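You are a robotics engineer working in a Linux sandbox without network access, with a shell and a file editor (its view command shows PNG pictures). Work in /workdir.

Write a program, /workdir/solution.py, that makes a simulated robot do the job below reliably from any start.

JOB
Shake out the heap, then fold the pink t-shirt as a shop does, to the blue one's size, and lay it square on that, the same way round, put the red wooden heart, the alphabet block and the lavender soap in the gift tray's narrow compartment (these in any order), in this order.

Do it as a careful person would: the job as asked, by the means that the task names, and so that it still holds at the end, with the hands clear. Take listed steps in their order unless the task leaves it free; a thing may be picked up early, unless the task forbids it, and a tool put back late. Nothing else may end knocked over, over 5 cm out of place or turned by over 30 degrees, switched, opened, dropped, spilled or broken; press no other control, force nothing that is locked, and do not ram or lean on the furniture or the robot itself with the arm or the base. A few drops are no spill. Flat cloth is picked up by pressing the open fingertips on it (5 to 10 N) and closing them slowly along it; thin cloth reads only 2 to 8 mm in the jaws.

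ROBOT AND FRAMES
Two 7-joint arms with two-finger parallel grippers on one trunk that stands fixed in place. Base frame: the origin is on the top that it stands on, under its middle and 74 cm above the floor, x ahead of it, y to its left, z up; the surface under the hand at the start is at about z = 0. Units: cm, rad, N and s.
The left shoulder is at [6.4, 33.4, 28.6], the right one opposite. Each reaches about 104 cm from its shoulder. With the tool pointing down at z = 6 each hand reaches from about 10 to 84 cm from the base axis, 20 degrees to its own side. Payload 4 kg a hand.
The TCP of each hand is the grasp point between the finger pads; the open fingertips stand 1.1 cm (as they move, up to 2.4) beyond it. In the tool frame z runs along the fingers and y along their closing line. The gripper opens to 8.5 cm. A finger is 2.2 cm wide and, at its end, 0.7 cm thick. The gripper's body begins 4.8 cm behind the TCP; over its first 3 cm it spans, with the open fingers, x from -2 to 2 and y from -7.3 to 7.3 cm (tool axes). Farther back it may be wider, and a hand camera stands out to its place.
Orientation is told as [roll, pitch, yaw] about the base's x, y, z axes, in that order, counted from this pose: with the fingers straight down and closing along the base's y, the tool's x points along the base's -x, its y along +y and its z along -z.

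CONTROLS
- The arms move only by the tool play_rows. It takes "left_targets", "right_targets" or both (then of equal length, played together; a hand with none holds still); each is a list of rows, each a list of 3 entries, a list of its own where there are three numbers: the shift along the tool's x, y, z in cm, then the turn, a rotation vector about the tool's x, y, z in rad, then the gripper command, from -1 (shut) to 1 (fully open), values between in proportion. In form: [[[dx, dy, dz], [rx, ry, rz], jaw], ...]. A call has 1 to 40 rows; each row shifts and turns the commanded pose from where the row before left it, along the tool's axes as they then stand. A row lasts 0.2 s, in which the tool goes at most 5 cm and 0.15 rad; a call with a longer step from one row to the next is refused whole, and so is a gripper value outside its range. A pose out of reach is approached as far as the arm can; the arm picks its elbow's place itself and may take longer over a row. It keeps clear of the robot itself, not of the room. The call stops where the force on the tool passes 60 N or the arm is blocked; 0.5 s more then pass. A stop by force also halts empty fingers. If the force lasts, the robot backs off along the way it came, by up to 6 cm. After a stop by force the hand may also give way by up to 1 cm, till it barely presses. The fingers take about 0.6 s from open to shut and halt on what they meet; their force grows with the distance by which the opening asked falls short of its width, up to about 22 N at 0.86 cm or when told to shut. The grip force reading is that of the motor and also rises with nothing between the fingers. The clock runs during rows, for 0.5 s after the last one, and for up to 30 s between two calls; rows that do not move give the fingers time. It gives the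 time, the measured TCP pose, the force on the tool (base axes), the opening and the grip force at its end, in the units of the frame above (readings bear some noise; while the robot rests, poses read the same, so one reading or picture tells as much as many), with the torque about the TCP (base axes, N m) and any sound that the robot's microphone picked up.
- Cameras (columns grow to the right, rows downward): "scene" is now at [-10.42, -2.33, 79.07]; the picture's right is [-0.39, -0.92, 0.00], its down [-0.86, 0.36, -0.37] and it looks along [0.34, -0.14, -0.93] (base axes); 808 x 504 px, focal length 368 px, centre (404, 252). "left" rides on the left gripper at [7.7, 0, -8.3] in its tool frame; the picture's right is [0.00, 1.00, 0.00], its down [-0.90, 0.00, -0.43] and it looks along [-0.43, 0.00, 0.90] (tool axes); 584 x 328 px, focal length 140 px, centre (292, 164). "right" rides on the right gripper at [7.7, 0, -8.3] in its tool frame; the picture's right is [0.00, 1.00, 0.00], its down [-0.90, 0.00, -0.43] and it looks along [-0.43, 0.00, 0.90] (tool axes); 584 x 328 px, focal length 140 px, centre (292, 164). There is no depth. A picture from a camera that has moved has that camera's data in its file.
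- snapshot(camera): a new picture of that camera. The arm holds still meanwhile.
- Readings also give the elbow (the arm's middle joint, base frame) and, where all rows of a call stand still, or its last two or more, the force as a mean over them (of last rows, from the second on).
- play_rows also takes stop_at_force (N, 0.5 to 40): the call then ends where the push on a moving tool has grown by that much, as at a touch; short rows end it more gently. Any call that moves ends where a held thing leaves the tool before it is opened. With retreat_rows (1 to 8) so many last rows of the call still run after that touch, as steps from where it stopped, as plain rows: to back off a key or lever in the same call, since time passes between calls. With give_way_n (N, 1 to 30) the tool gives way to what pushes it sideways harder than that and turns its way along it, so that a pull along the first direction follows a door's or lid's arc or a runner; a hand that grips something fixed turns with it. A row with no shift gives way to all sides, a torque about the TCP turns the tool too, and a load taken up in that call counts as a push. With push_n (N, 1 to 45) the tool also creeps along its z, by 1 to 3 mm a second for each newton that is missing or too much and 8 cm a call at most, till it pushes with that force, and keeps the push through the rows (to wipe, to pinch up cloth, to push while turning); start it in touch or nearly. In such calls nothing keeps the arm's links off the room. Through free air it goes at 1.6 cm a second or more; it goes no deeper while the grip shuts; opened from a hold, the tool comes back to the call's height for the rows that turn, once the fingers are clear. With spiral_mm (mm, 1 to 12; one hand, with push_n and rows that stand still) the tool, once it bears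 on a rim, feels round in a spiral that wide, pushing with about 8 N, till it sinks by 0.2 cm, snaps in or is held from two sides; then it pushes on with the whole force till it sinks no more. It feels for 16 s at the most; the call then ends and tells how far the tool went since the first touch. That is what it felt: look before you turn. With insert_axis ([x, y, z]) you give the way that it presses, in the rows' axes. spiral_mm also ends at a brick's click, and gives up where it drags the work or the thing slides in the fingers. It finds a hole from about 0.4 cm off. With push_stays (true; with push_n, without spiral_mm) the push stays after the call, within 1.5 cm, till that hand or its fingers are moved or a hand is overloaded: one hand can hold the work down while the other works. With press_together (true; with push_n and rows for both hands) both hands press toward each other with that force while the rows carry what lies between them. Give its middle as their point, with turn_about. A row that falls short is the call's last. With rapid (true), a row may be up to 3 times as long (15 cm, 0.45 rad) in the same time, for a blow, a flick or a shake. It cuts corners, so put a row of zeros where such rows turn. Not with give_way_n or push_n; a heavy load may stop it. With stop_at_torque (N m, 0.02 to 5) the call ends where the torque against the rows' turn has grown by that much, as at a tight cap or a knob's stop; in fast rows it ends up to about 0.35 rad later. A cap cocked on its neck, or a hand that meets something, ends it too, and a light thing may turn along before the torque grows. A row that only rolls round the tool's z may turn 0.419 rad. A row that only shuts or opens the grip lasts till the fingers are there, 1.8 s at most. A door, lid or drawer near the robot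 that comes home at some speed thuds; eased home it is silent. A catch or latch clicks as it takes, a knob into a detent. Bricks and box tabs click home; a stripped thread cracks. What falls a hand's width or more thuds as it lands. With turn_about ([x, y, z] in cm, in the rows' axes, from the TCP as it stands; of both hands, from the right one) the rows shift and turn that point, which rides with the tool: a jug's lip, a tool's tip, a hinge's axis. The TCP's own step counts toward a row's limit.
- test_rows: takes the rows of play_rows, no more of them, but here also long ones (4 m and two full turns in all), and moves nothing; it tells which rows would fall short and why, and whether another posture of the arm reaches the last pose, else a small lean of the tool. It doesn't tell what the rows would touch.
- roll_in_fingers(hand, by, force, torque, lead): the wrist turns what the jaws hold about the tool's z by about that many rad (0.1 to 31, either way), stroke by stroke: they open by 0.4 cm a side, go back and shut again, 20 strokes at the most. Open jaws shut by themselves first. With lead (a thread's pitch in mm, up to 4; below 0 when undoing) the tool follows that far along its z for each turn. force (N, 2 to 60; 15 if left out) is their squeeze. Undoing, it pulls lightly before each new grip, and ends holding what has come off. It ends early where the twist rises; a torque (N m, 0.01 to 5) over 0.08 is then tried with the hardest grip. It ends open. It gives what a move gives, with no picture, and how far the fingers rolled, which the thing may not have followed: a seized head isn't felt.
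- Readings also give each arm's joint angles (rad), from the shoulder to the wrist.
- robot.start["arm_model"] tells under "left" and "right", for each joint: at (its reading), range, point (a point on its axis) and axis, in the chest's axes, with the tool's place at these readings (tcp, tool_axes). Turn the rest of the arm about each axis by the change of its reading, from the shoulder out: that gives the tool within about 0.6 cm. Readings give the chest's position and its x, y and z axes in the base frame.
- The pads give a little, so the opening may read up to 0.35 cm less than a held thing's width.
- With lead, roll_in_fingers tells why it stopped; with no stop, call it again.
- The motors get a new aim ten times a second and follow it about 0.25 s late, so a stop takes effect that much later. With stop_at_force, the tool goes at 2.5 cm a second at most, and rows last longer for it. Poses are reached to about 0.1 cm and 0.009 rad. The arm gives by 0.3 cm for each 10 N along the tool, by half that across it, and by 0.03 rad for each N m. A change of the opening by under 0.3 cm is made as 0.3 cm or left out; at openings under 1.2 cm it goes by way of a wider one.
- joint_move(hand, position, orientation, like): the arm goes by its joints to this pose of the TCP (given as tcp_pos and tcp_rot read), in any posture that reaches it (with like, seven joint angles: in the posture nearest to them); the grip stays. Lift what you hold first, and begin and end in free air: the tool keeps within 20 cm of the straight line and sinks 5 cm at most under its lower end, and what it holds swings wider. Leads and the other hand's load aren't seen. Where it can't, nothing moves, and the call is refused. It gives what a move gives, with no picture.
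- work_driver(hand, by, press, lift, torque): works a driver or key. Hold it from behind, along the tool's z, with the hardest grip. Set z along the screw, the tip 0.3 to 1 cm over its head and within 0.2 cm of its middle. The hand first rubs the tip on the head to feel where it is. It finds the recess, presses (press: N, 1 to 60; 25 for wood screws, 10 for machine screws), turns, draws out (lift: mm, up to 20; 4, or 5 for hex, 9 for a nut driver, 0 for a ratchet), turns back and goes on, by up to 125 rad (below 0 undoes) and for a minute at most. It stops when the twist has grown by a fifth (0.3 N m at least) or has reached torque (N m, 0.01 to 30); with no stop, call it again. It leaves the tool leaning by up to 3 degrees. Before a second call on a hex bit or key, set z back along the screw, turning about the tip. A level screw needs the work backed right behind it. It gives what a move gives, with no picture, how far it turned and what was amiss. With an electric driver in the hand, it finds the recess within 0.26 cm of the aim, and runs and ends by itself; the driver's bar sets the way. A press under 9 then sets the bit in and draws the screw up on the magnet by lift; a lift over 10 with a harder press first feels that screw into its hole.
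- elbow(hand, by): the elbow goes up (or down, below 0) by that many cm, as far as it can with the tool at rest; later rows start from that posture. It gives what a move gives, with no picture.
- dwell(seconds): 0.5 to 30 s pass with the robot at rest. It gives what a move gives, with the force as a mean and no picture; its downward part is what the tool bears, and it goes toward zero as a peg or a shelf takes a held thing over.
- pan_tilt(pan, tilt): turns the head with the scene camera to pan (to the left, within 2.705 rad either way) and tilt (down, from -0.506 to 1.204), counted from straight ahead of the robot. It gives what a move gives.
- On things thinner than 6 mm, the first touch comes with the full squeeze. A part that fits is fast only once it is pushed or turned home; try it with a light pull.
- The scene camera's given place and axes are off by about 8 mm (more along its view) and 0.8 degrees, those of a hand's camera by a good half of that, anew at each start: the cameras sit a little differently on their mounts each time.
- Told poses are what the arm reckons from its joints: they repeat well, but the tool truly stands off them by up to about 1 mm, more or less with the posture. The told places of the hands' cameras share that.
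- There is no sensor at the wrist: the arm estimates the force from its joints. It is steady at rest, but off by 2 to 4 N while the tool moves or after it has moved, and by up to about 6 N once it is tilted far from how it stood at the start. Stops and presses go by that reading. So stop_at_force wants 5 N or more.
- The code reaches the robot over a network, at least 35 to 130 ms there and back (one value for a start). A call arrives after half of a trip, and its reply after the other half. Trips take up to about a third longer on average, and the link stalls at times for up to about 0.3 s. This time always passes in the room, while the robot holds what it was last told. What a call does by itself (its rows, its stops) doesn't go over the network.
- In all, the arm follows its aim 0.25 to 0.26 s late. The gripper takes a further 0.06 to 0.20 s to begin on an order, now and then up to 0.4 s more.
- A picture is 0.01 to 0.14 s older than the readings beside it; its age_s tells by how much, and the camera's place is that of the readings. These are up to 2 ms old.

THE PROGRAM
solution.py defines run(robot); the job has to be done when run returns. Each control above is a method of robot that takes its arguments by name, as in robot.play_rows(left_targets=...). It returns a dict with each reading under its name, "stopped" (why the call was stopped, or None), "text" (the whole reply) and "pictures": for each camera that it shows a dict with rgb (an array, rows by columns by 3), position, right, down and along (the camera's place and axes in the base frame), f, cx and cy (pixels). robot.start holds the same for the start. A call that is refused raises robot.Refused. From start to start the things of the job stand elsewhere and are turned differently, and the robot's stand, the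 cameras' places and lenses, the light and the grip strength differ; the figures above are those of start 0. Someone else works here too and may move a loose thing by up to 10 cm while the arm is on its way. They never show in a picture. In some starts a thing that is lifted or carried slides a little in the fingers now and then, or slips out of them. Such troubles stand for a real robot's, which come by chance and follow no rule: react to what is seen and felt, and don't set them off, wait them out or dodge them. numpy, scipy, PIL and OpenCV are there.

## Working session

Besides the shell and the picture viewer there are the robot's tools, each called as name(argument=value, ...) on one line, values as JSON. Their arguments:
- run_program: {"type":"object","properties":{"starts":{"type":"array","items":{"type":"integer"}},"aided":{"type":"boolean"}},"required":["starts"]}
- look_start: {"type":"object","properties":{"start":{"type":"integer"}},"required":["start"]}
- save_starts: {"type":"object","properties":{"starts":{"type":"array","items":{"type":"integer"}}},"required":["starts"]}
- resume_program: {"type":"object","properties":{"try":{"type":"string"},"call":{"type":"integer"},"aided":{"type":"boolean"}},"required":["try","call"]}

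Start 0 reads:
clock: 0.0
left_tcp_pos: [45.65, -5.09, 37.41]
left_tcp_rot: [0.002, 0.002, -0.004]
left_contact_force: [0.0, 0.0, 0.0]
left_moment: [0.0, 0.0, 0.0]
left_opening: 8.53
left_gripper_force: 0.1
left_joint angles: [0.785, 0.607, 0.056, 0.796, -0.031, 1.74, 2.4]
left_elbow: [23.4, 16.4, 63.1]
right_tcp_pos: [39.35, -48.75, 34.05]
right_tcp_rot: [0.0, 0.002, 0.0]
right_contact_force: [0.0, 0.0, 0.0]
right_moment: [0.0, 0.0, 0.0]
right_opening: 8.53
right_gripper_force: 0.1
right_joint angles: [0.058, 0.147, 0.595, 1.613, -0.082, 1.41, -2.597]
right_elbow: [12.51, -33.31, 70.2]
chest position: [-0.01, -0.0, 28.59]
chest axes: [[1.0, 0.0, 0.0], [0.0, 1.0, 0.0], [0.0, 0.0, 1.0]]
head pan, tilt: [-0.394, 1.19]
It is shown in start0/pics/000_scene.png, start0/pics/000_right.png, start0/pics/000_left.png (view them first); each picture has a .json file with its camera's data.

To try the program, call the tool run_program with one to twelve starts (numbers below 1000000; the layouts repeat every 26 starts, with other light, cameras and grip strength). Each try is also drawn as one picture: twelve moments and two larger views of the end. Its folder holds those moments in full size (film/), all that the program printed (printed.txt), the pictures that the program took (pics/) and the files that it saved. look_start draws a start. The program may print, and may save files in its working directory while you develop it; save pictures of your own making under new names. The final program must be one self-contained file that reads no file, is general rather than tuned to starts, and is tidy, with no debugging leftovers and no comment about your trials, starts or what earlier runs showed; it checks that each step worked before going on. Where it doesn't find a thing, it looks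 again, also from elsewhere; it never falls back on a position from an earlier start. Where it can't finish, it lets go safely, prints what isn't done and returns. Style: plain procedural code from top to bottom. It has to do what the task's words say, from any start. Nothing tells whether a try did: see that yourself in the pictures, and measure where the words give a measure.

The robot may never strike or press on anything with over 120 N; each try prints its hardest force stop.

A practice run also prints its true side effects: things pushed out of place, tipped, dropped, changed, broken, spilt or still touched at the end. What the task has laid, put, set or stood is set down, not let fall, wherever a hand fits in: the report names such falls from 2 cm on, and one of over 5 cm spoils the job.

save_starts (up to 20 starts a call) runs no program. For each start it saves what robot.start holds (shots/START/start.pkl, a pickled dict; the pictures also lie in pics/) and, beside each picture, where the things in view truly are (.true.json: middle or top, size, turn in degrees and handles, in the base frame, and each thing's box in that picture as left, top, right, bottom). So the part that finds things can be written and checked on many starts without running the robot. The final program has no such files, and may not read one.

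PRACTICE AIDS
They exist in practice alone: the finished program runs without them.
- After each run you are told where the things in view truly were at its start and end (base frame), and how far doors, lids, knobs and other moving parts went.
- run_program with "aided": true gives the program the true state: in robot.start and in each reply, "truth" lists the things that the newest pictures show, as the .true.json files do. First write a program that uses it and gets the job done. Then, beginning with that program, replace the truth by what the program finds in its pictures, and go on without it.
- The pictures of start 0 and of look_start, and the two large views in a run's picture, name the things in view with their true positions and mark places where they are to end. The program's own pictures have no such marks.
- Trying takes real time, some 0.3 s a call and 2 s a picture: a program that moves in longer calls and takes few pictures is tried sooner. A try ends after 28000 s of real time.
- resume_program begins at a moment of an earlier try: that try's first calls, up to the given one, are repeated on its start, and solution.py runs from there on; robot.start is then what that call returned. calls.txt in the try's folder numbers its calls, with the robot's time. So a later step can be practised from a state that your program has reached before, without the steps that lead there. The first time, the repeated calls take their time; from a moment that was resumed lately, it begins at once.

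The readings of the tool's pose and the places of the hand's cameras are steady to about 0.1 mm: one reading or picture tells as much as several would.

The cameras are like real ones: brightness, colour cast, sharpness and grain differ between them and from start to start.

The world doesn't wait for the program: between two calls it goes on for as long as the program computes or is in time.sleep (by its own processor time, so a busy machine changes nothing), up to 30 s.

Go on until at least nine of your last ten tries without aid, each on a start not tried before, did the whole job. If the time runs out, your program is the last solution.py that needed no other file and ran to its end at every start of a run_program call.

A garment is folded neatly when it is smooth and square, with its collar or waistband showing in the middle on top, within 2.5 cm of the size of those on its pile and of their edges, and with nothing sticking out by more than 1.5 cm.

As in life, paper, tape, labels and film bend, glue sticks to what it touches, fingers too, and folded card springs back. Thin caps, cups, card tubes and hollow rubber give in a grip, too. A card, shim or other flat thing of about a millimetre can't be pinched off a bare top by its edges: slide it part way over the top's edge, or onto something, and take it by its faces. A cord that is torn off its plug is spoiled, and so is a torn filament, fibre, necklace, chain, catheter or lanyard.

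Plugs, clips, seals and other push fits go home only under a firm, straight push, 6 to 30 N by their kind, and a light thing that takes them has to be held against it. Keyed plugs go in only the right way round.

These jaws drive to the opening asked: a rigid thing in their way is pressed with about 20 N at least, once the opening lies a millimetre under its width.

```bash
cd /workdir; ls -laR . | head -60; for f in start0/pics/*.json; do echo $f; cat $f; echo; done; nproc; free -g; python3 -V; pip list 2>/dev/null
```

```text
.:
total 16
drwxr-xr-x  4 agent agent 4096 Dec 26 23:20 .
drwxr-xr-x 22 root  root  4096 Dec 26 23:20 ..
drwxr-xr-x  2 agent agent 4096 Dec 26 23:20 pics
drwxr-xr-x  3 agent agent 4096 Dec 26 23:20 start0

./pics:
total 8
drwxr-xr-x 2 agent agent 4096 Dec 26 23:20 .
drwxr-xr-x 4 agent agent 4096 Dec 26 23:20 ..

./start0:
total 12
drwxr-xr-x 3 agent agent 4096 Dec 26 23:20 .
drwxr-xr-x 4 agent agent 4096 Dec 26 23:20 ..
drwxr-xr-x 2 agent agent 4096 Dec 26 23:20 pics

./start0/pics:
total 1104
drwxr-xr-x 2 agent agent   4096 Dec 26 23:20 .
drwxr-xr-x 3 agent agent   4096 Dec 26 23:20 ..
-rw-r--r-- 1 agent agent    189 Jan  1  1970 000_left.json
-rw-r--r-- 1 agent agent 231345 Jan  1  1970 000_left.png
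-rw-r--r-- 1 agent agent    191 Jan  1  1970 000_right.json
-rw-r--r-- 1 agent agent 251153 Jan  1  1970 000_right.png
-rw-r--r-- 1 agent agent    196 Jan  1  1970 000_scene.json
-rw-r--r-- 1 agent agent 619933 Jan  1  1970 000_scene.png
start0/pics/000_left.json
{"position": [37.95, -5.17, 45.75], "right": [0.0051, 1.0, 0.0035], "down": [0.903, -0.0061, 0.4295], "along": [0.4295, 0.001, -0.903], "f": 139.6, "cx": 292.0, "cy": 164.0, "age_s": 0.019}
start0/pics/000_right.json
{"position": [31.71, -48.83, 42.43], "right": [0.0011, 1.0, 0.0019], "down": [0.9033, -0.0019, 0.429], "along": [0.429, 0.0012, -0.9033], "f": 139.6, "cx": 292.0, "cy": 164.0, "age_s": 0.025}
start0/pics/000_scene.json
{"position": [-10.42, -2.33, 79.07], "right": [-0.385, -0.9229, 0.0], "down": [-0.8571, 0.3576, -0.3707], "along": [0.3422, -0.1427, -0.9287], "f": 368.4, "cx": 404.0, "cy": 252.0, "age_s": 0.045}
2
               total        used        free      shared  buff/cache   available
Mem:               3           0           3           0           0           3
Swap:              0           0           0
Python 3.13.15
```

View /workdir/start0/pics/000_scene.png

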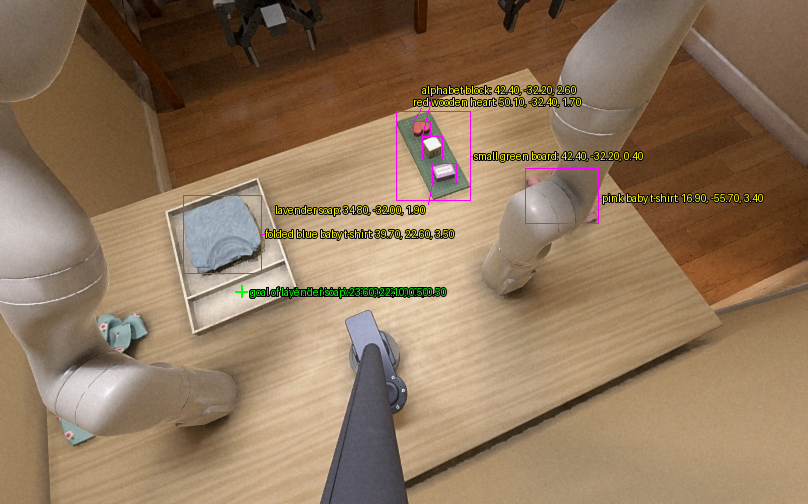

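View /workdir/start0/pics/000_right.png

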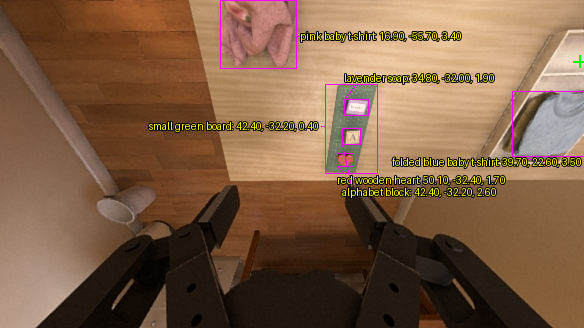

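View /workdir/start0/pics/000_left.png

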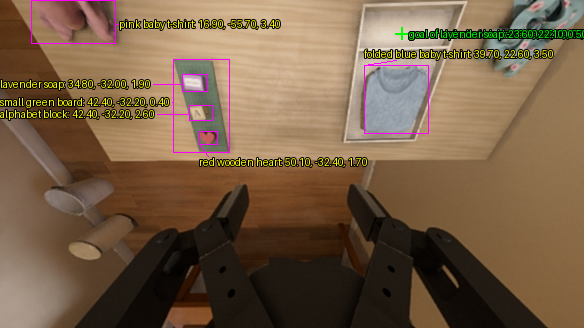

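save_starts(starts=[0,1,2,3,4,5,6,7,8,9,10,11,12])

```text
shots/0: start.pkl, pics/000_scene.true.json, pics/000_right.true.json, pics/000_left.true.json
shots/1: start.pkl, pics/000_scene.true.json, pics/000_right.true.json, pics/000_left.true.json
shots/2: start.pkl, pics/000_scene.true.json, pics/000_right.true.json, pics/000_left.true.json
shots/3: start.pkl, pics/000_scene.true.json, pics/000_right.true.json, pics/000_left.true.json
shots/4: start.pkl, pics/000_scene.true.json, pics/000_right.true.json, pics/000_left.true.json
shots/5: start.pkl, pics/000_scene.true.json, pics/000_right.true.json, pics/000_left.true.json
shots/6: start.pkl, pics/000_scene.true.json, pics/000_right.true.json, pics/000_left.true.json
shots/7: start.pkl, pics/000_scene.true.json, pics/000_right.true.json, pics/000_left.true.json
shots/8: start.pkl, pics/000_scene.true.json, pics/000_right.true.json, pics/000_left.true.json
shots/9: start.pkl, pics/000_scene.true.json, pics/000_right.true.json, pics/000_left.true.json
shots/10: start.pkl, pics/000_scene.true.json, pics/000_right.true.json, pics/000_left.true.json
shots/11: start.pkl, pics/000_scene.true.json, pics/000_right.true.json, pics/000_left.true.json
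shots/12: start.pkl, pics/000_scene.true.json, pics/000_right.true.json, pics/000_left.true.json
```

look_start(start=1)

```text
clock: 0.0
left_tcp_pos: [45.94, -2.19, 37.48]
left_tcp_rot: [0.0, 0.0, 0.0]
left_contact_force: [0.0, 0.0, 0.0]
left_moment: [0.0, 0.0, 0.0]
left_opening: 8.52
left_gripper_force: 0.2
left_joint angles: [0.665, 0.555, -0.12, 0.89, 0.065, 1.698, 2.382]
left_elbow: [23.8, 19.8, 64.4]
right_tcp_pos: [43.23, -45.36, 31.28]
right_tcp_rot: [0.0, -0.002, 0.0]
right_contact_force: [0.0, 0.0, 0.0]
right_moment: [0.0, 0.0, 0.0]
right_opening: 8.52
right_gripper_force: 0.2
right_joint angles: [0.471, 0.297, 1.061, 1.63, -0.265, 1.37, -2.517]
right_elbow: [17.91, -27.89, 68.59]
chest position: [-0.01, 0.01, 28.57]
chest axes: [[1.0, 0.0, 0.0], [0.0, 1.0, 0.0], [0.0, 0.0, 1.0]]
head pan, tilt: [-0.035, 1.124]
pictures: runs/002_start1/pics/000_scene.png, runs/002_start1/pics/000_right.png, runs/002_start1/pics/000_left.png
```

```bash
cd /workdir; cat shots/0/pics/000_scene.true.json; echo; python3 -c "
import pickle
d=pickle.load(open('shots/0/start.pkl','rb'))
for k,v in d.items():
    if k!='pictures': print(k, v)
    else:
        for c,p in v.items(): print(c,{a:(b if a!='rgb' else b.shape) for a,b in p.items()})
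"; python3 -c "
import numpy,scipy,cv2,PIL;print(numpy.__version__,scipy.__version__,cv2.__version__,PIL.__version__)
try:
    import matplotlib; print('mpl')
except Exception as e: print(e)
"; which gcc g++ cc
```

```text
{"time_s": 0.0, "things": [{"name": "pink baby t-shirt", "centre": [16.9, -55.7, 3.4], "corners": [[22.7, -65.1, 1.5], [24.9, -50.0, 1.1], [8.9, -50.5, 1.9], [9.2, -60.6, 0.8]], "top_z": 11.3, "own_corners": [[21.4, -51.5, 0.2], [18.5, -53.4, 0.2], [8.5, -51.1, 0.6], [21.1, -64.6, 0.1]], "lies_open": 0.23, "neck": [9.2, -60.6, 0.8], "box": [525, 168, 598, 223]}, {"name": "red wooden heart", "centre": [50.1, -32.4, 1.7], "size": [4.7, 4.0, 1.8], "yaw": 88.0, "tilt": 0, "foot_top_z": [0.8, 2.6], "box": [413, 121, 430, 137]}, {"name": "gift tray's narrow compartment", "top": [23.6, 22.1, 0.5], "size": [22.0, 7.4], "yaw": 91.0}, {"name": "alphabet block", "centre": [42.4, -32.2, 2.6], "size": [3.6, 3.6, 3.6], "yaw": 94.0, "tilt": 0, "foot_top_z": [0.8, 4.4], "box": [422, 136, 442, 159]}, {"name": "lavender soap", "centre": [34.8, -32.0, 1.9], "size": [5.0, 3.6, 2.2], "yaw": 83.0, "tilt": 0, "foot_top_z": [0.8, 3.0], "box": [432, 163, 456, 183]}, {"name": "small green board", "centre": [42.4, -32.2, 0.4], "size": [10.0, 26.0, 0.8], "yaw": 88.0, "tilt": 0, "foot_top_z": [0.0, 0.8], "box": [396, 111, 470, 200]}, {"name": "folded blue baby t-shirt", "centre": [39.7, 22.6, 3.5], "size": [16.3, 17.8, 2.0], "yaw": 92.0, "tilt": 0, "foot_top_z": [2.5, 4.5], "box": [183, 195, 261, 273]}]}
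stopped None
text clock: 0.0
left_tcp_pos: [45.65, -5.09, 37.41]
left_tcp_rot: [0.002, 0.002, -0.004]
left_contact_force: [0.0, 0.0, 0.0]
left_moment: [0.0, 0.0, 0.0]
left_opening: 8.53
left_gripper_force: 0.1
left_joint angles: [0.785, 0.607, 0.056, 0.796, -0.031, 1.74, 2.4]
left_elbow: [23.4, 16.4, 63.1]
right_tcp_pos: [39.35, -48.75, 34.05]
right_tcp_rot: [0.0, 0.002, 0.0]
right_contact_force: [0.0, 0.0, 0.0]
right_moment: [0.0, 0.0, 0.0]
right_opening: 8.53
right_gripper_force: 0.1
right_joint angles: [0.058, 0.147, 0.595, 1.613, -0.082, 1.41, -2.597]
right_elbow: [12.51, -33.31, 70.2]
chest position: [-0.01, -0.0, 28.59]
chest axes: [[1.0, 0.0, 0.0], [0.0, 1.0, 0.0], [0.0, 0.0, 1.0]]
head pan, tilt: [-0.394, 1.19]
clock 0.0
left_tcp_pos [45.65, -5.09, 37.41]
left_tcp_rot [0.002, 0.002, -0.004]
left_contact_force [0.0, 0.0, 0.0]
left_moment [0.0, 0.0, 0.0]
left_opening 8.53
left_gripper_force 0.1
left_joint angles [0.785, 0.607, 0.056, 0.796, -0.031, 1.74, 2.4]
left_elbow [23.4, 16.4, 63.1]
right_tcp_pos [39.35, -48.75, 34.05]
right_tcp_rot [0.0, 0.002, 0.0]
right_contact_force [0.0, 0.0, 0.0]
right_moment [0.0, 0.0, 0.0]
right_opening 8.53
right_gripper_force 0.1
right_joint angles [0.058, 0.147, 0.595, 1.613, -0.082, 1.41, -2.597]
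right_elbow [12.51, -33.31, 70.2]
chest position [-0.01, -0.0, 28.59]
chest axes [[1.0, 0.0, 0.0], [0.0, 1.0, 0.0], [0.0, 0.0, 1.0]]
head pan, tilt [-0.394, 1.19]
scene {'position': array([-10.42,  -2.33,  79.07]), 'right': array([-0.385 , -0.9229,  0.    ]), 'down': array([-0.8571,  0.3576, -0.3707]), 'along': array([ 0.3422, -0.1427, -0.9287]), 'f': 368.4, 'cx': 404.0, 'cy': 252.0, 'age_s': 0.045, 'rgb': (504, 808, 3)}
right {'position': array([ 31.71, -48.83,  42.43]), 'right': array([0.0011, 1.    , 0.0019]), 'down': array([ 0.9033, -0.0019,  0.429 ]), 'along': array([ 0.429 ,  0.0012, -0.9033]), 'f': 139.6, 'cx': 292.0, 'cy': 164.0, 'age_s': 0.025, 'rgb': (328, 584, 3)}
left {'position': array([37.95, -5.17, 45.75]), 'right': array([0.0051, 1.    , 0.0035]), 'down': array([ 0.903 , -0.0061,  0.4295]), 'along': array([ 0.4295,  0.001 , -0.903 ]), 'f': 139.6, 'cx': 292.0, 'cy': 164.0, 'age_s': 0.019, 'rgb': (328, 584, 3)}
arm_model {'left': {'at': [0.78557, 0.60737, 0.05515, 0.79587, -0.03194, 1.74097, 2.39948], 'range': [[-3.05433, 3.05433], [-2.19911, 2.19911], [-3.05433, 3.05433], [0.03491, 2.53073], [-3.05433, 3.05433], [-2.04204, 2.04204], [-3.05433, 3.05433]], 'point': [[6.0, 33.0, -12.83], [6.38, 33.38, 0.0], [15.32, 25.34, 17.28], [23.38, 16.38, 34.53], [38.05, 1.96, 38.0], [45.71, -5.13, 39.77], [45.67, -5.13, 23.03]], 'axis': [[0.0, 0.0, -1.0], [0.7072, 0.707, 0.0], [0.4035, -0.4037, 0.8211], [0.6742, 0.7379, 0.0314], [0.7243, -0.6689, 0.1674], [0.6785, 0.7346, 0.0], [-0.0015, 0.0013, -1.0]], 'slides': [False, False, False, False, False, False, False], 'tcp': [45.65, -5.11, 8.82], 'tool_axes': [[-1.0, 0.0036, 0.0015], [0.0036, 1.0, 0.0013], [-0.0015, 0.0013, -1.0]]}, 'right': {'at': [0.05812, 0.14678, 0.59446, 1.61199, -0.08186, 1.41023, -2.59705], 'range':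 [[-3.05433, 3.05433], [-2.19911, 2.19911], [-3.05433, 3.05433], [0.03491, 2.53073], [-3.05433, 3.05433], [-2.04204, 2.04204], [-3.05433, 3.05433]], 'point': [[6.0, -33.0, -12.83], [6.03, -33.54, 0.0], [9.14, -33.99, 20.82], [12.54, -33.27, 41.57], [30.45, -43.38, 38.15], [39.4, -48.78, 36.44], [39.37, -48.77, 19.69]], 'axis': [[0.0, 0.0, 1.0], [-0.0581, 0.9983, 0.0], [-0.1461, -0.0085, -0.9892], [0.5049, 0.8593, -0.0819], [-0.844, 0.5113, 0.1618], [0.518, 0.8554, -0.0013], [0.0023, 0.0001, 1.0]], 'slides': [False, False, False, False, False, False, False], 'tcp': [39.34, -48.77, 5.49], 'tool_axes': [[-1.0, -0.0001, 0.0023], [-0.0001, 1.0, -0.0001], [-0.0023, -0.0001, -1.0]]}}
2.3.5 1.16.1 4.12.0 12.3.0
No module named 'matplotlib'which: no gcc in (/usr/local/sbin:/usr/local/bin:/usr/sbin:/usr/bin:/sbin:/bin)
which: no g++ in (/usr/local/sbin:/usr/local/bin:/usr/sbin:/usr/bin:/sbin:/bin)
which: no cc in (/usr/local/sbin:/usr/local/bin:/usr/sbin:/usr/bin:/sbin:/bin)
```

save_starts(starts=[13,14,15,16,17,18,19,20,21,22,23,24,25])

```text
shots/13: start.pkl, pics/000_scene.true.json, pics/000_right.true.json, pics/000_left.true.json
shots/14: start.pkl, pics/000_scene.true.json, pics/000_right.true.json, pics/000_left.true.json
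shots/15: start.pkl, pics/000_scene.true.json, pics/000_right.true.json, pics/000_left.true.json
shots/16: start.pkl, pics/000_scene.true.json, pics/000_right.true.json, pics/000_left.true.json
shots/17: start.pkl, pics/000_scene.true.json, pics/000_right.true.json, pics/000_left.true.json
shots/18: start.pkl, pics/000_scene.true.json, pics/000_right.true.json, pics/000_left.true.json
shots/19: start.pkl, pics/000_scene.true.json, pics/000_right.true.json, pics/000_left.true.json
shots/20: start.pkl, pics/000_scene.true.json, pics/000_right.true.json, pics/000_left.true.json
shots/21: start.pkl, pics/000_scene.true.json, pics/000_right.true.json, pics/000_left.true.json
shots/22: start.pkl, pics/000_scene.true.json, pics/000_right.true.json, pics/000_left.true.json
shots/23: start.pkl, pics/000_scene.true.json, pics/000_right.true.json, pics/000_left.true.json
shots/24: start.pkl, pics/000_scene.true.json, pics/000_right.true.json, pics/000_left.true.json
shots/25: start.pkl, pics/000_scene.true.json, pics/000_right.true.json, pics/000_left.true.json
```

View /workdir/runs/002_start1/pics/000_scene.png

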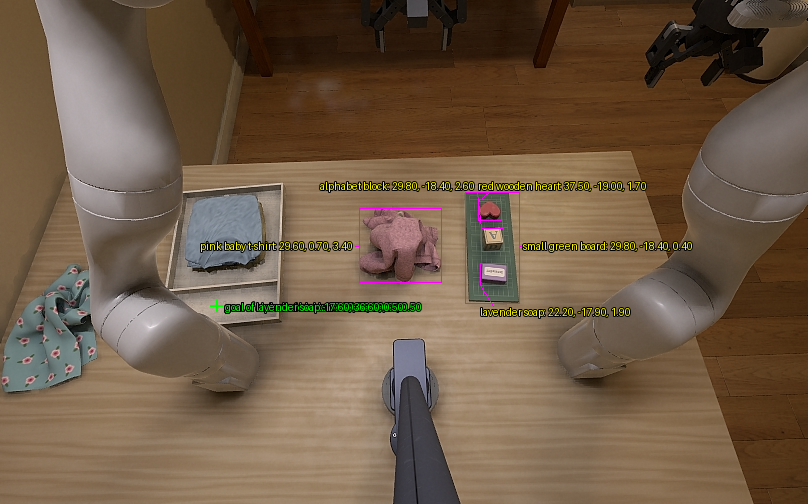

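```bash
cd /workdir; mkdir -p tools out; cat > tools/sheet0.py <<'E'
import pickle,json,numpy as np,cv2
ims=[]
for s in range(26):
    d=pickle.load(open(f'shots/{s}/start.pkl','rb'))
    im=d['pictures']['scene']['rgb'][:,:,::-1].copy()
    cv2.putText(im,str(s),(10,40),0,1.4,(0,255,255),3)
    ims.append(cv2.resize(im,(606,378),interpolation=cv2.INTER_AREA))
    T={}
    for c in ['scene','left','right']:
        for t in json.load(open(f'shots/{s}/pics/000_{c}.true.json'))['things']: T[t['name']]=t
    print(s, d['head pan, tilt'], d['left_tcp_pos'],d['right_tcp_pos'],d['chest position'], d['arm_model']['left']['point'][0], round(d['pictures']['scene']['f']),round(d['pictures']['left']['f']), d['pictures']['scene']['position'])
    for n,t in T.items(): print('    ',n,t.get('centre',t.get('top')),t.get('size'),t.get('yaw'),t.get('foot_top_z',t.get('top_z')))
ims.append(ims[0]*0)
for k in range(3):
    a=ims[9*k:9*k+9]
    cv2.imwrite(f'out/sheet{k}.png',np.vstack([np.hstack(a[3*i:3*i+3]) for i in range(3)]))
E
python3 tools/sheet0.py
```

```text
0 [-0.394, 1.19] [45.65, -5.09, 37.41] [39.35, -48.75, 34.05] [-0.01, -0.0, 28.59] [6.0, 33.0, -12.83] 368 140 [-10.42  -2.33  79.07]
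     pink baby t-shirt [16.9, -55.7, 3.4] None None 11.3
     red wooden heart [50.1, -32.4, 1.7] [4.7, 4.0, 1.8] 88.0 [0.8, 2.6]
     gift tray's narrow compartment [23.6, 22.1, 0.5] [22.0, 7.4] 91.0 None
     alphabet block [42.4, -32.2, 2.6] [3.6, 3.6, 3.6] 94.0 [0.8, 4.4]
     lavender soap [34.8, -32.0, 1.9] [5.0, 3.6, 2.2] 83.0 [0.8, 3.0]
     small green board [42.4, -32.2, 0.4] [10.0, 26.0, 0.8] 88.0 [0.0, 0.8]
     folded blue baby t-shirt [39.7, 22.6, 3.5] [16.3, 17.8, 2.0] 92.0 [2.5, 4.5]
1 [-0.035, 1.124] [45.94, -2.19, 37.48] [43.23, -45.36, 31.28] [-0.01, 0.01, 28.57] [6.0, 33.0, -12.83] 408 140 [-9.41 -0.24 79.5 ]
     pink baby t-shirt [29.6, 0.7, 3.4] None None 11.3
     red wooden heart [37.5, -19.0, 1.7] [4.7, 4.0, 1.8] 86.0 [0.8, 2.6]
     gift tray's narrow compartment [17.6, 36.6, 0.5] [22.0, 7.4] 94.0 None
     alphabet block [29.8, -18.4, 2.6] [3.6, 3.6, 3.6] 92.0 [0.8, 4.4]
     lavender soap [22.2, -17.9, 1.9] [5.0, 3.6, 2.2] 81.0 [0.8, 3.0]
     small green board [29.8, -18.4, 0.4] [10.0, 26.0, 0.8] 86.0 [0.0, 0.8]
2 [-0.318, 0.965] [45.54, -6.47, 37.43] [39.19, -60.98, 36.21] [0.01, 0.01, 28.58] [6.0, 33.0, -12.83] 338 140 [-8.62 -2.44 80.64]
     pink baby t-shirt [28.6, -57.6, 3.4] None None 11.3
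     red wooden heart [19.4, -37.3, 1.7] [4.7, 4.0, 1.8] -84.0 [0.8, 2.6]
     gift tray's narrow compartment [27.0, 14.0, 0.5] [22.0, 7.4] 104.0 None
     alphabet block [27.1, -36.6, 2.6] [3.6, 3.6, 3.6] -78.0 [0.8, 4.4]
     lavender soap [34.7, -35.8, 1.9] [5.0, 3.6, 2.2] -89.0 [0.8, 3.0]
     folded blue baby t-shirt [42.6, 18.0, 3.5] [16.3, 17.8, 2.0] 104.0 [2.5, 4.5]
     folded yellow baby t-shirt [42.1, 17.3, 1.5] [16.3, 17.8, 2.0] 103.0 [0.3, 2.7]
     white gift tray [38.5, 16.8, 1.3] [23.0, 32.0, 2.6] 104.0 [0.0, 2.6]
3 [-0.052, 1.072] [45.37, -7.39, 37.51] [39.9, -51.58, 30.62] [0.01, -0.0, 28.58] [6.0, 33.0, -12.83] 405 140 [-9.   -0.37 79.86]
     pink baby t-shirt [30.0, -42.6, 3.4] None None 11.3
     red wooden heart [32.8, -21.0, 1.7] [4.7, 4.0, 1.8] -91.0 [0.8, 2.6]
     gift tray's narrow compartment [24.2, 34.3, 0.5] [22.0, 7.4] 110.0 None
     alphabet block [40.6, -21.1, 2.6] [3.6, 3.6, 3.6] -85.0 [0.8, 4.4]
     lavender soap [48.2, -21.3, 1.9] [5.0, 3.6, 2.2] -96.0 [0.8, 3.0]
     small green board [40.6, -21.1, 0.4] [10.0, 26.0, 0.8] -91.0 [0.0, 0.8]
4 [-0.236, 1.145] [45.84, -2.7, 37.48] [43.61, -45.07, 34.19] [0.01, -0.0, 28.58] [6.0, 33.0, -12.83] 350 140 [-9.75 -1.5  79.36]
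     pink baby t-shirt [18.7, -47.8, 3.4] None None 11.3
     red wooden heart [30.0, -33.1, 1.7] [4.7, 4.0, 1.8] -15.0 [0.8, 2.6]
     gift tray's narrow compartment [27.2, 39.5, 0.5] [22.0, 7.4] 80.0 None
     alphabet block [32.0, -25.6, 2.6] [3.6, 3.6, 3.6] -9.0 [0.8, 4.4]
     lavender soap [33.9, -18.2, 1.9] [5.0, 3.6, 2.2] -20.0 [0.8, 3.0]
     small green board [32.0, -25.6, 0.4] [10.0, 26.0, 0.8] -15.0 [0.0, 0.8]
5 [-0.012, 1.101] [46.03, -0.22, 37.47] [42.5, -51.78, 30.65] [0.01, 0.0, 28.57] [6.0, 33.0, -12.83] 403 140 [-9.23 -0.08 79.65]
     pink baby t-shirt [36.3, 6.5, 3.0] None None 9.7
     red wooden heart [29.0, -21.1, 1.7] [4.7, 4.0, 1.8] -84.0 [0.8, 2.6]
     gift tray's narrow compartment [21.9, 39.2, 0.5] [22.0, 7.4] 107.0 None
     alphabet block [36.7, -20.3, 2.6] [3.6, 3.6, 3.6] -78.0 [0.8, 4.4]
     lavender soap [44.2, -19.5, 1.9] [5.0, 3.6, 2.2] -89.0 [0.8, 3.0]
     small green board [36.7, -20.3, 0.4] [10.0, 26.0, 0.8] -84.0 [0.0, 0.8]
6 [-0.257, 1.086] [45.96, -1.32, 37.48] [38.95, -49.14, 35.38] [0.0, -0.01, 28.6] [6.0, 33.0, -12.83] 418 140 [-9.32 -1.75 79.76]
     pink baby t-shirt [16.3, -46.7, 3.4] None None 11.3
     red wooden heart [43.0, -26.1, 1.7] [4.7, 4.0, 1.8] -161.0 [0.8, 2.6]
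     gift tray's narrow compartment [22.8, 32.6, 0.5] [22.0, 7.4] 98.0 None
     alphabet block [45.5, -33.4, 2.6] [3.6, 3.6, 3.6] -155.0 [0.8, 4.4]
     lavender soap [48.0, -40.6, 1.9] [5.0, 3.6, 2.2] -166.0 [0.8, 3.0]
     small green board [45.5, -33.4, 0.4] [10.0, 26.0, 0.8] -161.0 [0.0, 0.8]
7 [0.176, 1.115] [45.58, -5.8, 37.43] [45.23, -45.14, 31.0] [-0.01, 0.02, 28.59] [6.0, 33.0, -12.83] 340 140 [-9.44  1.18 79.56]
     pink baby t-shirt [36.3, 6.5, 3.0] None None 9.7
     red wooden heart [43.0, -27.9, 1.7] [4.7, 4.0, 1.8] -25.0 [0.8, 2.6]
     gift tray's narrow compartment [21.1, 40.6, 0.5] [22.0, 7.4] 91.0 None
     alphabet block [46.3, -20.9, 2.6] [3.6, 3.6, 3.6] -19.0 [0.8, 4.4]
     lavender soap [49.4, -14.0, 1.9] [5.0, 3.6, 2.2] -30.0 [0.8, 3.0]
     small green board [46.3, -20.9, 0.4] [10.0, 26.0, 0.8] -25.0 [0.0, 0.8]
8 [0.335, 1.201] [43.63, 14.58, 27.91] [46.59, -28.02, 33.17] [-0.0, 0.0, 28.58] [6.0, 33.0, -12.83] 348 140 [-10.37   1.97  79.02]
     pink baby t-shirt [19.3, -21.9, 3.4] None None 11.3
     red wooden heart [47.0, -15.8, 1.7] [4.7, 4.0, 1.8] 19.0 [0.8, 2.6]
     gift tray's narrow compartment [26.7, 53.0, 0.5] [22.0, 7.4] 82.0 None
     alphabet block [44.4, -8.5, 2.6] [3.6, 3.6, 3.6] 25.0 [0.8, 4.4]
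     lavender soap [41.9, -1.3, 1.9] [5.0, 3.6, 2.2] 14.0 [0.8, 3.0]
     small green board [44.4, -8.5, 0.4] [10.0, 26.0, 0.8] 19.0 [0.0, 0.8]
     folded blue baby t-shirt [42.7, 50.9, 3.5] [16.3, 17.8, 2.0] 82.0 [2.5, 4.5]
     folded yellow baby t-shirt [42.3, 51.6, 1.5] [16.3, 17.8, 2.0] 82.0 [0.3, 2.7]
9 [-0.082, 1.103] [45.97, -0.6, 37.47] [38.36, -43.7, 32.28] [0.01, -0.0, 28.57] [6.0, 33.0, -12.83] 308 140 [-9.26 -0.54 79.64]
     pink baby t-shirt [29.9, -36.5, 3.4] None None 11.3
     red wooden heart [31.7, -20.8, 1.7] [4.7, 4.0, 1.8] 21.0 [0.8, 2.6]
     gift tray's narrow compartment [25.1, 42.2, 0.5] [22.0, 7.4] 77.0 None
     alphabet block [28.9, -13.6, 2.6] [3.6, 3.6, 3.6] 27.0 [0.8, 4.4]
     lavender soap [26.2, -6.5, 1.9] [5.0, 3.6, 2.2] 16.0 [0.8, 3.0]
     small green board [28.9, -13.6, 0.4] [10.0, 26.0, 0.8] 21.0 [0.0, 0.8]
10 [-0.248, 1.103] [45.85, -3.12, 37.49] [42.59, -51.04, 27.87] [-0.0, 0.03, 28.57] [6.0, 33.0, -12.83] 340 140 [-9.45 -1.66 79.64]
     pink baby t-shirt [28.3, -46.7, 3.4] None None 11.3
     red wooden heart [33.8, -18.1, 1.7] [4.7, 4.0, 1.8] 138.0 [0.8, 2.6]
     gift tray's narrow compartment [22.1, 30.0, 0.5] [22.0, 7.4] 81.0 None
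     alphabet block [28.6, -23.8, 2.6] [3.6, 3.6, 3.6] 144.0 [0.8, 4.4]
     lavender soap [23.5, -29.5, 1.9] [5.0, 3.6, 2.2] 133.0 [0.8, 3.0]
     small green board [28.6, -23.8, 0.4] [10.0, 26.0, 0.8] 138.0 [0.0, 0.8]
11 [-0.138, 1.089] [45.96, -2.22, 37.45] [42.69, -47.08, 35.1] [0.02, 0.0, 28.57] [6.0, 33.0, -12.83] 394 140 [-9.19 -0.94 79.73]
     pink baby t-shirt [16.2, -46.0, 3.4] None None 11.3
     red wooden heart [40.5, -30.6, 1.7] [4.7, 4.0, 1.8] -33.0 [0.8, 2.6]
     gift tray's narrow compartment [27.5, 38.9, 0.5] [22.0, 7.4] 85.0 None
     alphabet block [44.8, -24.1, 2.6] [3.6, 3.6, 3.6] -27.0 [0.8, 4.4]
     lavender soap [48.9, -17.8, 1.9] [5.0, 3.6, 2.2] -38.0 [0.8, 3.0]
     small green board [44.8, -24.1, 0.4] [10.0, 26.0, 0.8] -33.0 [0.0, 0.8]
12 [0.286, 1.201] [45.71, -4.97, 37.49] [37.75, -39.12, 32.1] [0.01, -0.01, 28.58] [6.0, 33.0, -12.83] 368 140 [-10.27   1.69  79.02]
     pink baby t-shirt [36.3, 6.5, 3.0] None None 9.7
     red wooden heart [36.1, -20.2, 1.7] [4.7, 4.0, 1.8] 100.0 [0.8, 2.6]
     gift tray's narrow compartment [22.4, 43.6, 0.5] [22.0, 7.4] 80.0 None
     alphabet block [28.5, -21.5, 2.6] [3.6, 3.6, 3.6] 106.0 [0.8, 4.4]
     lavender soap [21.0, -22.9, 1.9] [5.0, 3.6, 2.2] 95.0 [0.8, 3.0]
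     small green board [28.5, -21.5, 0.4] [10.0, 26.0, 0.8] 100.0 [0.0, 0.8]
13 [-0.302, 1.093] [45.79, -4.65, 37.44] [42.18, -46.81, 27.57] [0.0, 0.01, 28.57] [6.0, 33.0, -12.83] 340 140 [-9.46 -2.03 79.71]
     pink baby t-shirt [23.9, -51.8, 3.4] None None 11.3
     red wooden heart [36.0, -25.7, 1.7] [4.7, 4.0, 1.8] -162.0 [0.8, 2.6]
     gift tray's narrow compartment [26.8, 16.3, 0.5] [22.0, 7.4] 97.0 None
     alphabet block [38.4, -33.1, 2.6] [3.6, 3.6, 3.6] -156.0 [0.8, 4.4]
     lavender soap [40.8, -40.3, 1.9] [5.0, 3.6, 2.2] -167.0 [0.8, 3.0]
     small green board [38.4, -33.1, 0.4] [10.0, 26.0, 0.8] -162.0 [0.0, 0.8]
     folded blue baby t-shirt [42.7, 18.4, 3.5] [16.3, 17.8, 2.0] 97.0 [2.5, 4.5]
     folded yellow baby t-shirt [42.1, 17.9, 1.5] [16.3, 17.8, 2.0] 97.0 [0.3, 2.7]
     white gift tray [38.5, 17.7, 1.3] [23.0, 32.0, 2.6] 97.0 [0.0, 2.6]
14 [0.262, 1.141] [36.88, 7.31, 36.44] [42.85, -33.43, 32.35] [-0.0, -0.01, 28.58] [6.0, 33.0, -12.83] 325 140 [-9.76  1.68 79.39]
     pink baby t-shirt [28.0, -30.2, 3.4] None None 11.3
     red wooden heart [34.6, -9.9, 1.7] [4.7, 4.0, 1.8] 98.0 [0.8, 2.6]
     gift tray's narrow compartment [26.3, 48.5, 0.5] [22.0, 7.4] 112.0 None
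     alphabet block [26.9, -10.9, 2.6] [3.6, 3.6, 3.6] 104.0 [0.8, 4.4]
     lavender soap [19.4, -11.9, 1.9] [5.0, 3.6, 2.2] 93.0 [0.8, 3.0]
     small green board [26.9, -10.9, 0.4] [10.0, 26.0, 0.8] 98.0 [0.0, 0.8]
15 [0.3, 1.155] [41.89, 18.95, 35.51] [49.75, -21.85, 30.09] [0.0, -0.01, 28.59] [6.0, 33.0, -12.83] 408 140 [-9.93  1.88 79.3 ]
     pink baby t-shirt [29.4, -29.3, 3.4] None None 11.3
     red wooden heart [44.7, -0.1, 1.7] [4.7, 4.0, 1.8] 89.0 [0.8, 2.6]
     gift tray's narrow compartment [25.1, 59.3, 0.5] [22.0, 7.4] 84.0 None
     alphabet block [36.9, 0.0, 2.6] [3.6, 3.6, 3.6] 95.0 [0.8, 4.4]
     lavender soap [29.3, 0.1, 1.9] [5.0, 3.6, 2.2] 84.0 [0.8, 3.0]
     small green board [36.9, 0.0, 0.4] [10.0, 26.0, 0.8] 89.0 [0.0, 0.8]
16 [-0.283, 1.065] [54.35, -0.02, 29.09] [41.07, -63.02, 27.1] [0.0, 0.01, 28.57] [6.0, 33.0, -12.83] 376 140 [-9.22 -1.96 79.91]
     pink baby t-shirt [15.8, -45.4, 3.4] None None 11.3
     red wooden heart [47.0, -26.1, 1.7] [4.7, 4.0, 1.8] 55.0 [0.8, 2.6]
     gift tray's narrow compartment [26.0, 23.9, 0.5] [22.0, 7.4] 98.0 None
     alphabet block [40.7, -21.7, 2.6] [3.6, 3.6, 3.6] 61.0 [0.8, 4.4]
     lavender soap [34.4, -17.3, 1.9] [5.0, 3.6, 2.2] 50.0 [0.8, 3.0]
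     small green board [40.7, -21.7, 0.4] [10.0, 26.0, 0.8] 55.0 [0.0, 0.8]
     folded blue baby t-shirt [42.0, 26.2, 3.5] [16.3, 17.8, 2.0] 98.0 [2.5, 4.5]
     folded yellow baby t-shirt [41.4, 25.6, 1.5] [16.3, 17.8, 2.0] 97.0 [0.3, 2.7]
     white gift tray [37.7, 25.5, 1.3] [23.0, 32.0, 2.6] 98.0 [0.0, 2.6]
17 [0.127, 1.15] [45.83, -3.84, 37.2] [41.15, -43.36, 29.67] [-0.0, -0.01, 28.58] [6.0, 33.0, -12.83] 386 140 [-9.67  0.82 79.32]
     pink baby t-shirt [34.6, 5.7, 3.4] None None 11.3
     red wooden heart [40.9, -12.0, 1.7] [4.7, 4.0, 1.8] 120.0 [0.8, 2.6]
     gift tray's narrow compartment [23.9, 33.2, 0.5] [22.0, 7.4] 107.0 None
     alphabet block [34.2, -15.9, 2.6] [3.6, 3.6, 3.6] 126.0 [0.8, 4.4]
     lavender soap [27.6, -19.7, 1.9] [5.0, 3.6, 2.2] 115.0 [0.8, 3.0]
     small green board [34.2, -15.9, 0.4] [10.0, 26.0, 0.8] 120.0 [0.0, 0.8]
18 [0.031, 1.201] [45.67, 5.39, 37.44] [35.86, -28.74, 34.61] [0.01, -0.0, 28.56] [6.0, 33.0, -12.83] 365 140 [-10.04   0.18  79.02]
     pink baby t-shirt [34.6, 10.7, 3.4] None None 11.3
     red wooden heart [45.7, -18.2, 1.7] [4.7, 4.0, 1.8] 86.0 [0.8, 2.6]
     gift tray's narrow compartment [23.9, 46.1, 0.5] [22.0, 7.4] 108.0 None
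     alphabet block [37.9, -17.7, 2.6] [3.6, 3.6, 3.6] 92.0 [0.8, 4.4]
     lavender soap [30.4, -17.2, 1.9] [5.0, 3.6, 2.2] 81.0 [0.8, 3.0]
     small green board [37.9, -17.7, 0.4] [10.0, 26.0, 0.8] 86.0 [0.0, 0.8]
19 [-0.007, 1.058] [45.91, -2.52, 37.43] [39.5, -44.93, 32.74] [0.02, 0.0, 28.58] [6.0, 33.0, -12.83] 354 140 [-8.890e+00 -4.000e-02  7.995e+01]
     pink baby t-shirt [34.7, 5.4, 3.0] None None 9.7
     red wooden heart [33.2, -23.3, 1.7] [4.7, 4.0, 1.8] -67.0 [0.8, 2.6]
     gift tray's narrow compartment [26.7, 35.8, 0.5] [22.0, 7.4] 97.0 None
     alphabet block [40.3, -20.3, 2.6] [3.6, 3.6, 3.6] -61.0 [0.8, 4.4]
     lavender soap [47.3, -17.3, 1.9] [5.0, 3.6, 2.2] -72.0 [0.8, 3.0]
     small green board [40.3, -20.3, 0.4] [10.0, 26.0, 0.8] -67.0 [0.0, 0.8]
20 [-0.143, 1.201] [53.55, -8.85, 28.65] [42.42, -46.15, 29.22] [-0.0, 0.0, 28.59] [6.0, 33.0, -12.83] 309 140 [-10.09  -0.84  79.02]
     pink baby t-shirt [36.3, 6.5, 3.0] None None 9.7
     red wooden heart [35.6, -23.2, 1.7] [4.7, 4.0, 1.8] 96.0 [0.8, 2.6]
     gift tray's narrow compartment [24.4, 42.2, 0.5] [22.0, 7.4] 102.0 None
     alphabet block [27.9, -24.1, 2.6] [3.6, 3.6, 3.6] 102.0 [0.8, 4.4]
     lavender soap [20.3, -24.9, 1.9] [5.0, 3.6, 2.2] 91.0 [0.8, 3.0]
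     small green board [27.9, -24.1, 0.4] [10.0, 26.0, 0.8] 96.0 [0.0, 0.8]
21 [-0.534, 1.025] [45.97, -0.13, 37.43] [42.67, -51.28, 27.54] [0.01, -0.01, 28.57] [6.0, 33.0, -12.83] 331 140 [-9.66 -3.75 80.19]
     pink baby t-shirt [16.8, -55.9, 3.4] None None 11.3
     red wooden heart [30.1, -25.3, 1.7] [4.7, 4.0, 1.8] -126.0 [0.8, 2.6]
     gift tray's narrow compartment [21.2, 20.9, 0.5] [22.0, 7.4] 85.0 None
     alphabet block [36.4, -29.8, 2.6] [3.6, 3.6, 3.6] -120.0 [0.8, 4.4]
     lavender soap [42.6, -34.2, 1.9] [5.0, 3.6, 2.2] -131.0 [0.8, 3.0]
     small green board [36.4, -29.8, 0.4] [10.0, 26.0, 0.8] -126.0 [0.0, 0.8]
     folded blue baby t-shirt [37.3, 19.8, 3.5] [16.3, 17.8, 2.0] 86.0 [2.5, 4.5]
     folded yellow baby t-shirt [36.9, 20.2, 1.5] [16.3, 17.8, 2.0] 85.0 [0.3, 2.7]
     white gift tray [33.0, 20.0, 1.3] [23.0, 32.0, 2.6] 85.0 [0.0, 2.6]
22 [-0.41, 1.093] [45.97, -2.53, 37.49] [41.1, -59.75, 27.37] [-0.01, -0.01, 28.57] [6.0, 33.0, -12.83] 350 140 [-9.72 -2.73 79.71]
     pink baby t-shirt [15.8, -57.4, 3.4] None None 11.3
     red wooden heart [48.0, -46.3, 1.7] [4.7, 4.0, 1.8] 0.0 [0.8, 2.6]
     gift tray's narrow compartment [23.9, 22.8, 0.5] [22.0, 7.4] 106.0 None
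     alphabet block [48.0, -38.5, 2.6] [3.6, 3.6, 3.6] 6.0 [0.8, 4.4]
     lavender soap [48.1, -30.9, 1.9] [5.0, 3.6, 2.2] -5.0 [0.8, 3.0]
     small green board [48.0, -38.5, 0.4] [10.0, 26.0, 0.8] 0.0 [0.0, 0.8]
23 [0.264, 1.044] [45.77, -4.25, 37.46] [47.17, -51.0, 30.12] [0.01, 0.01, 28.57] [6.0, 33.0, -12.83] 409 140 [-8.81  1.93 79.65]
     pink baby t-shirt [36.4, 6.3, 3.4] None None 11.3
     red wooden heart [42.3, -16.4, 1.7] [4.7, 4.0, 1.8] 118.0 [0.8, 2.6]
     gift tray's narrow compartment [24.9, 43.6, 0.5] [22.0, 7.4] 106.0 None
     alphabet block [35.5, -20.0, 2.6] [3.6, 3.6, 3.6] 124.0 [0.8, 4.4]
     lavender soap [28.7, -23.5, 1.9] [5.0, 3.6, 2.2] 113.0 [0.8, 3.0]
     small green board [35.5, -20.0, 0.4] [10.0, 26.0, 0.8] 118.0 [0.0, 0.8]
24 [0.028, 1.126] [45.93, -2.09, 37.44] [40.4, -48.81, 28.6] [0.0, 0.0, 28.58] [6.0, 33.0, -12.83] 397 140 [-9.43  0.19 79.48]
     pink baby t-shirt [36.3, 1.5, 3.0] None None 9.7
     red wooden heart [35.0, -26.4, 1.7] [4.7, 4.0, 1.8] 92.0 [0.8, 2.6]
     gift tray's narrow compartment [24.1, 28.6, 0.5] [22.0, 7.4] 111.0 None
     alphabet block [27.2, -26.6, 2.6] [3.6, 3.6, 3.6] 98.0 [0.8, 4.4]
     lavender soap [19.6, -26.8, 1.9] [5.0, 3.6, 2.2] 87.0 [0.8, 3.0]
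     small green board [27.2, -26.6, 0.4] [10.0, 26.0, 0.8] 92.0 [0.0, 0.8]
25 [0.215, 1.182] [45.94, -2.21, 36.82] [42.02, -46.54, 32.77] [-0.0, 0.01, 28.58] [6.0, 33.0, -12.83] 382 140 [-10.01   1.31  79.13]
     pink baby t-shirt [29.7, 10.4, 3.0] None None 9.7
     red wooden heart [19.1, -18.7, 1.7] [4.7, 4.0, 1.8] -85.0 [0.8, 2.6]
     gift tray's narrow compartment [21.8, 42.8, 0.5] [22.0, 7.4] 111.0 None
     alphabet block [26.9, -18.0, 2.6] [3.6, 3.6, 3.6] -79.0 [0.8, 4.4]
     lavender soap [34.4, -17.3, 1.9] [5.0, 3.6, 2.2] -90.0 [0.8, 3.0]
     small green board [26.9, -18.0, 0.4] [10.0, 26.0, 0.8] -85.0 [0.0, 0.8]
```

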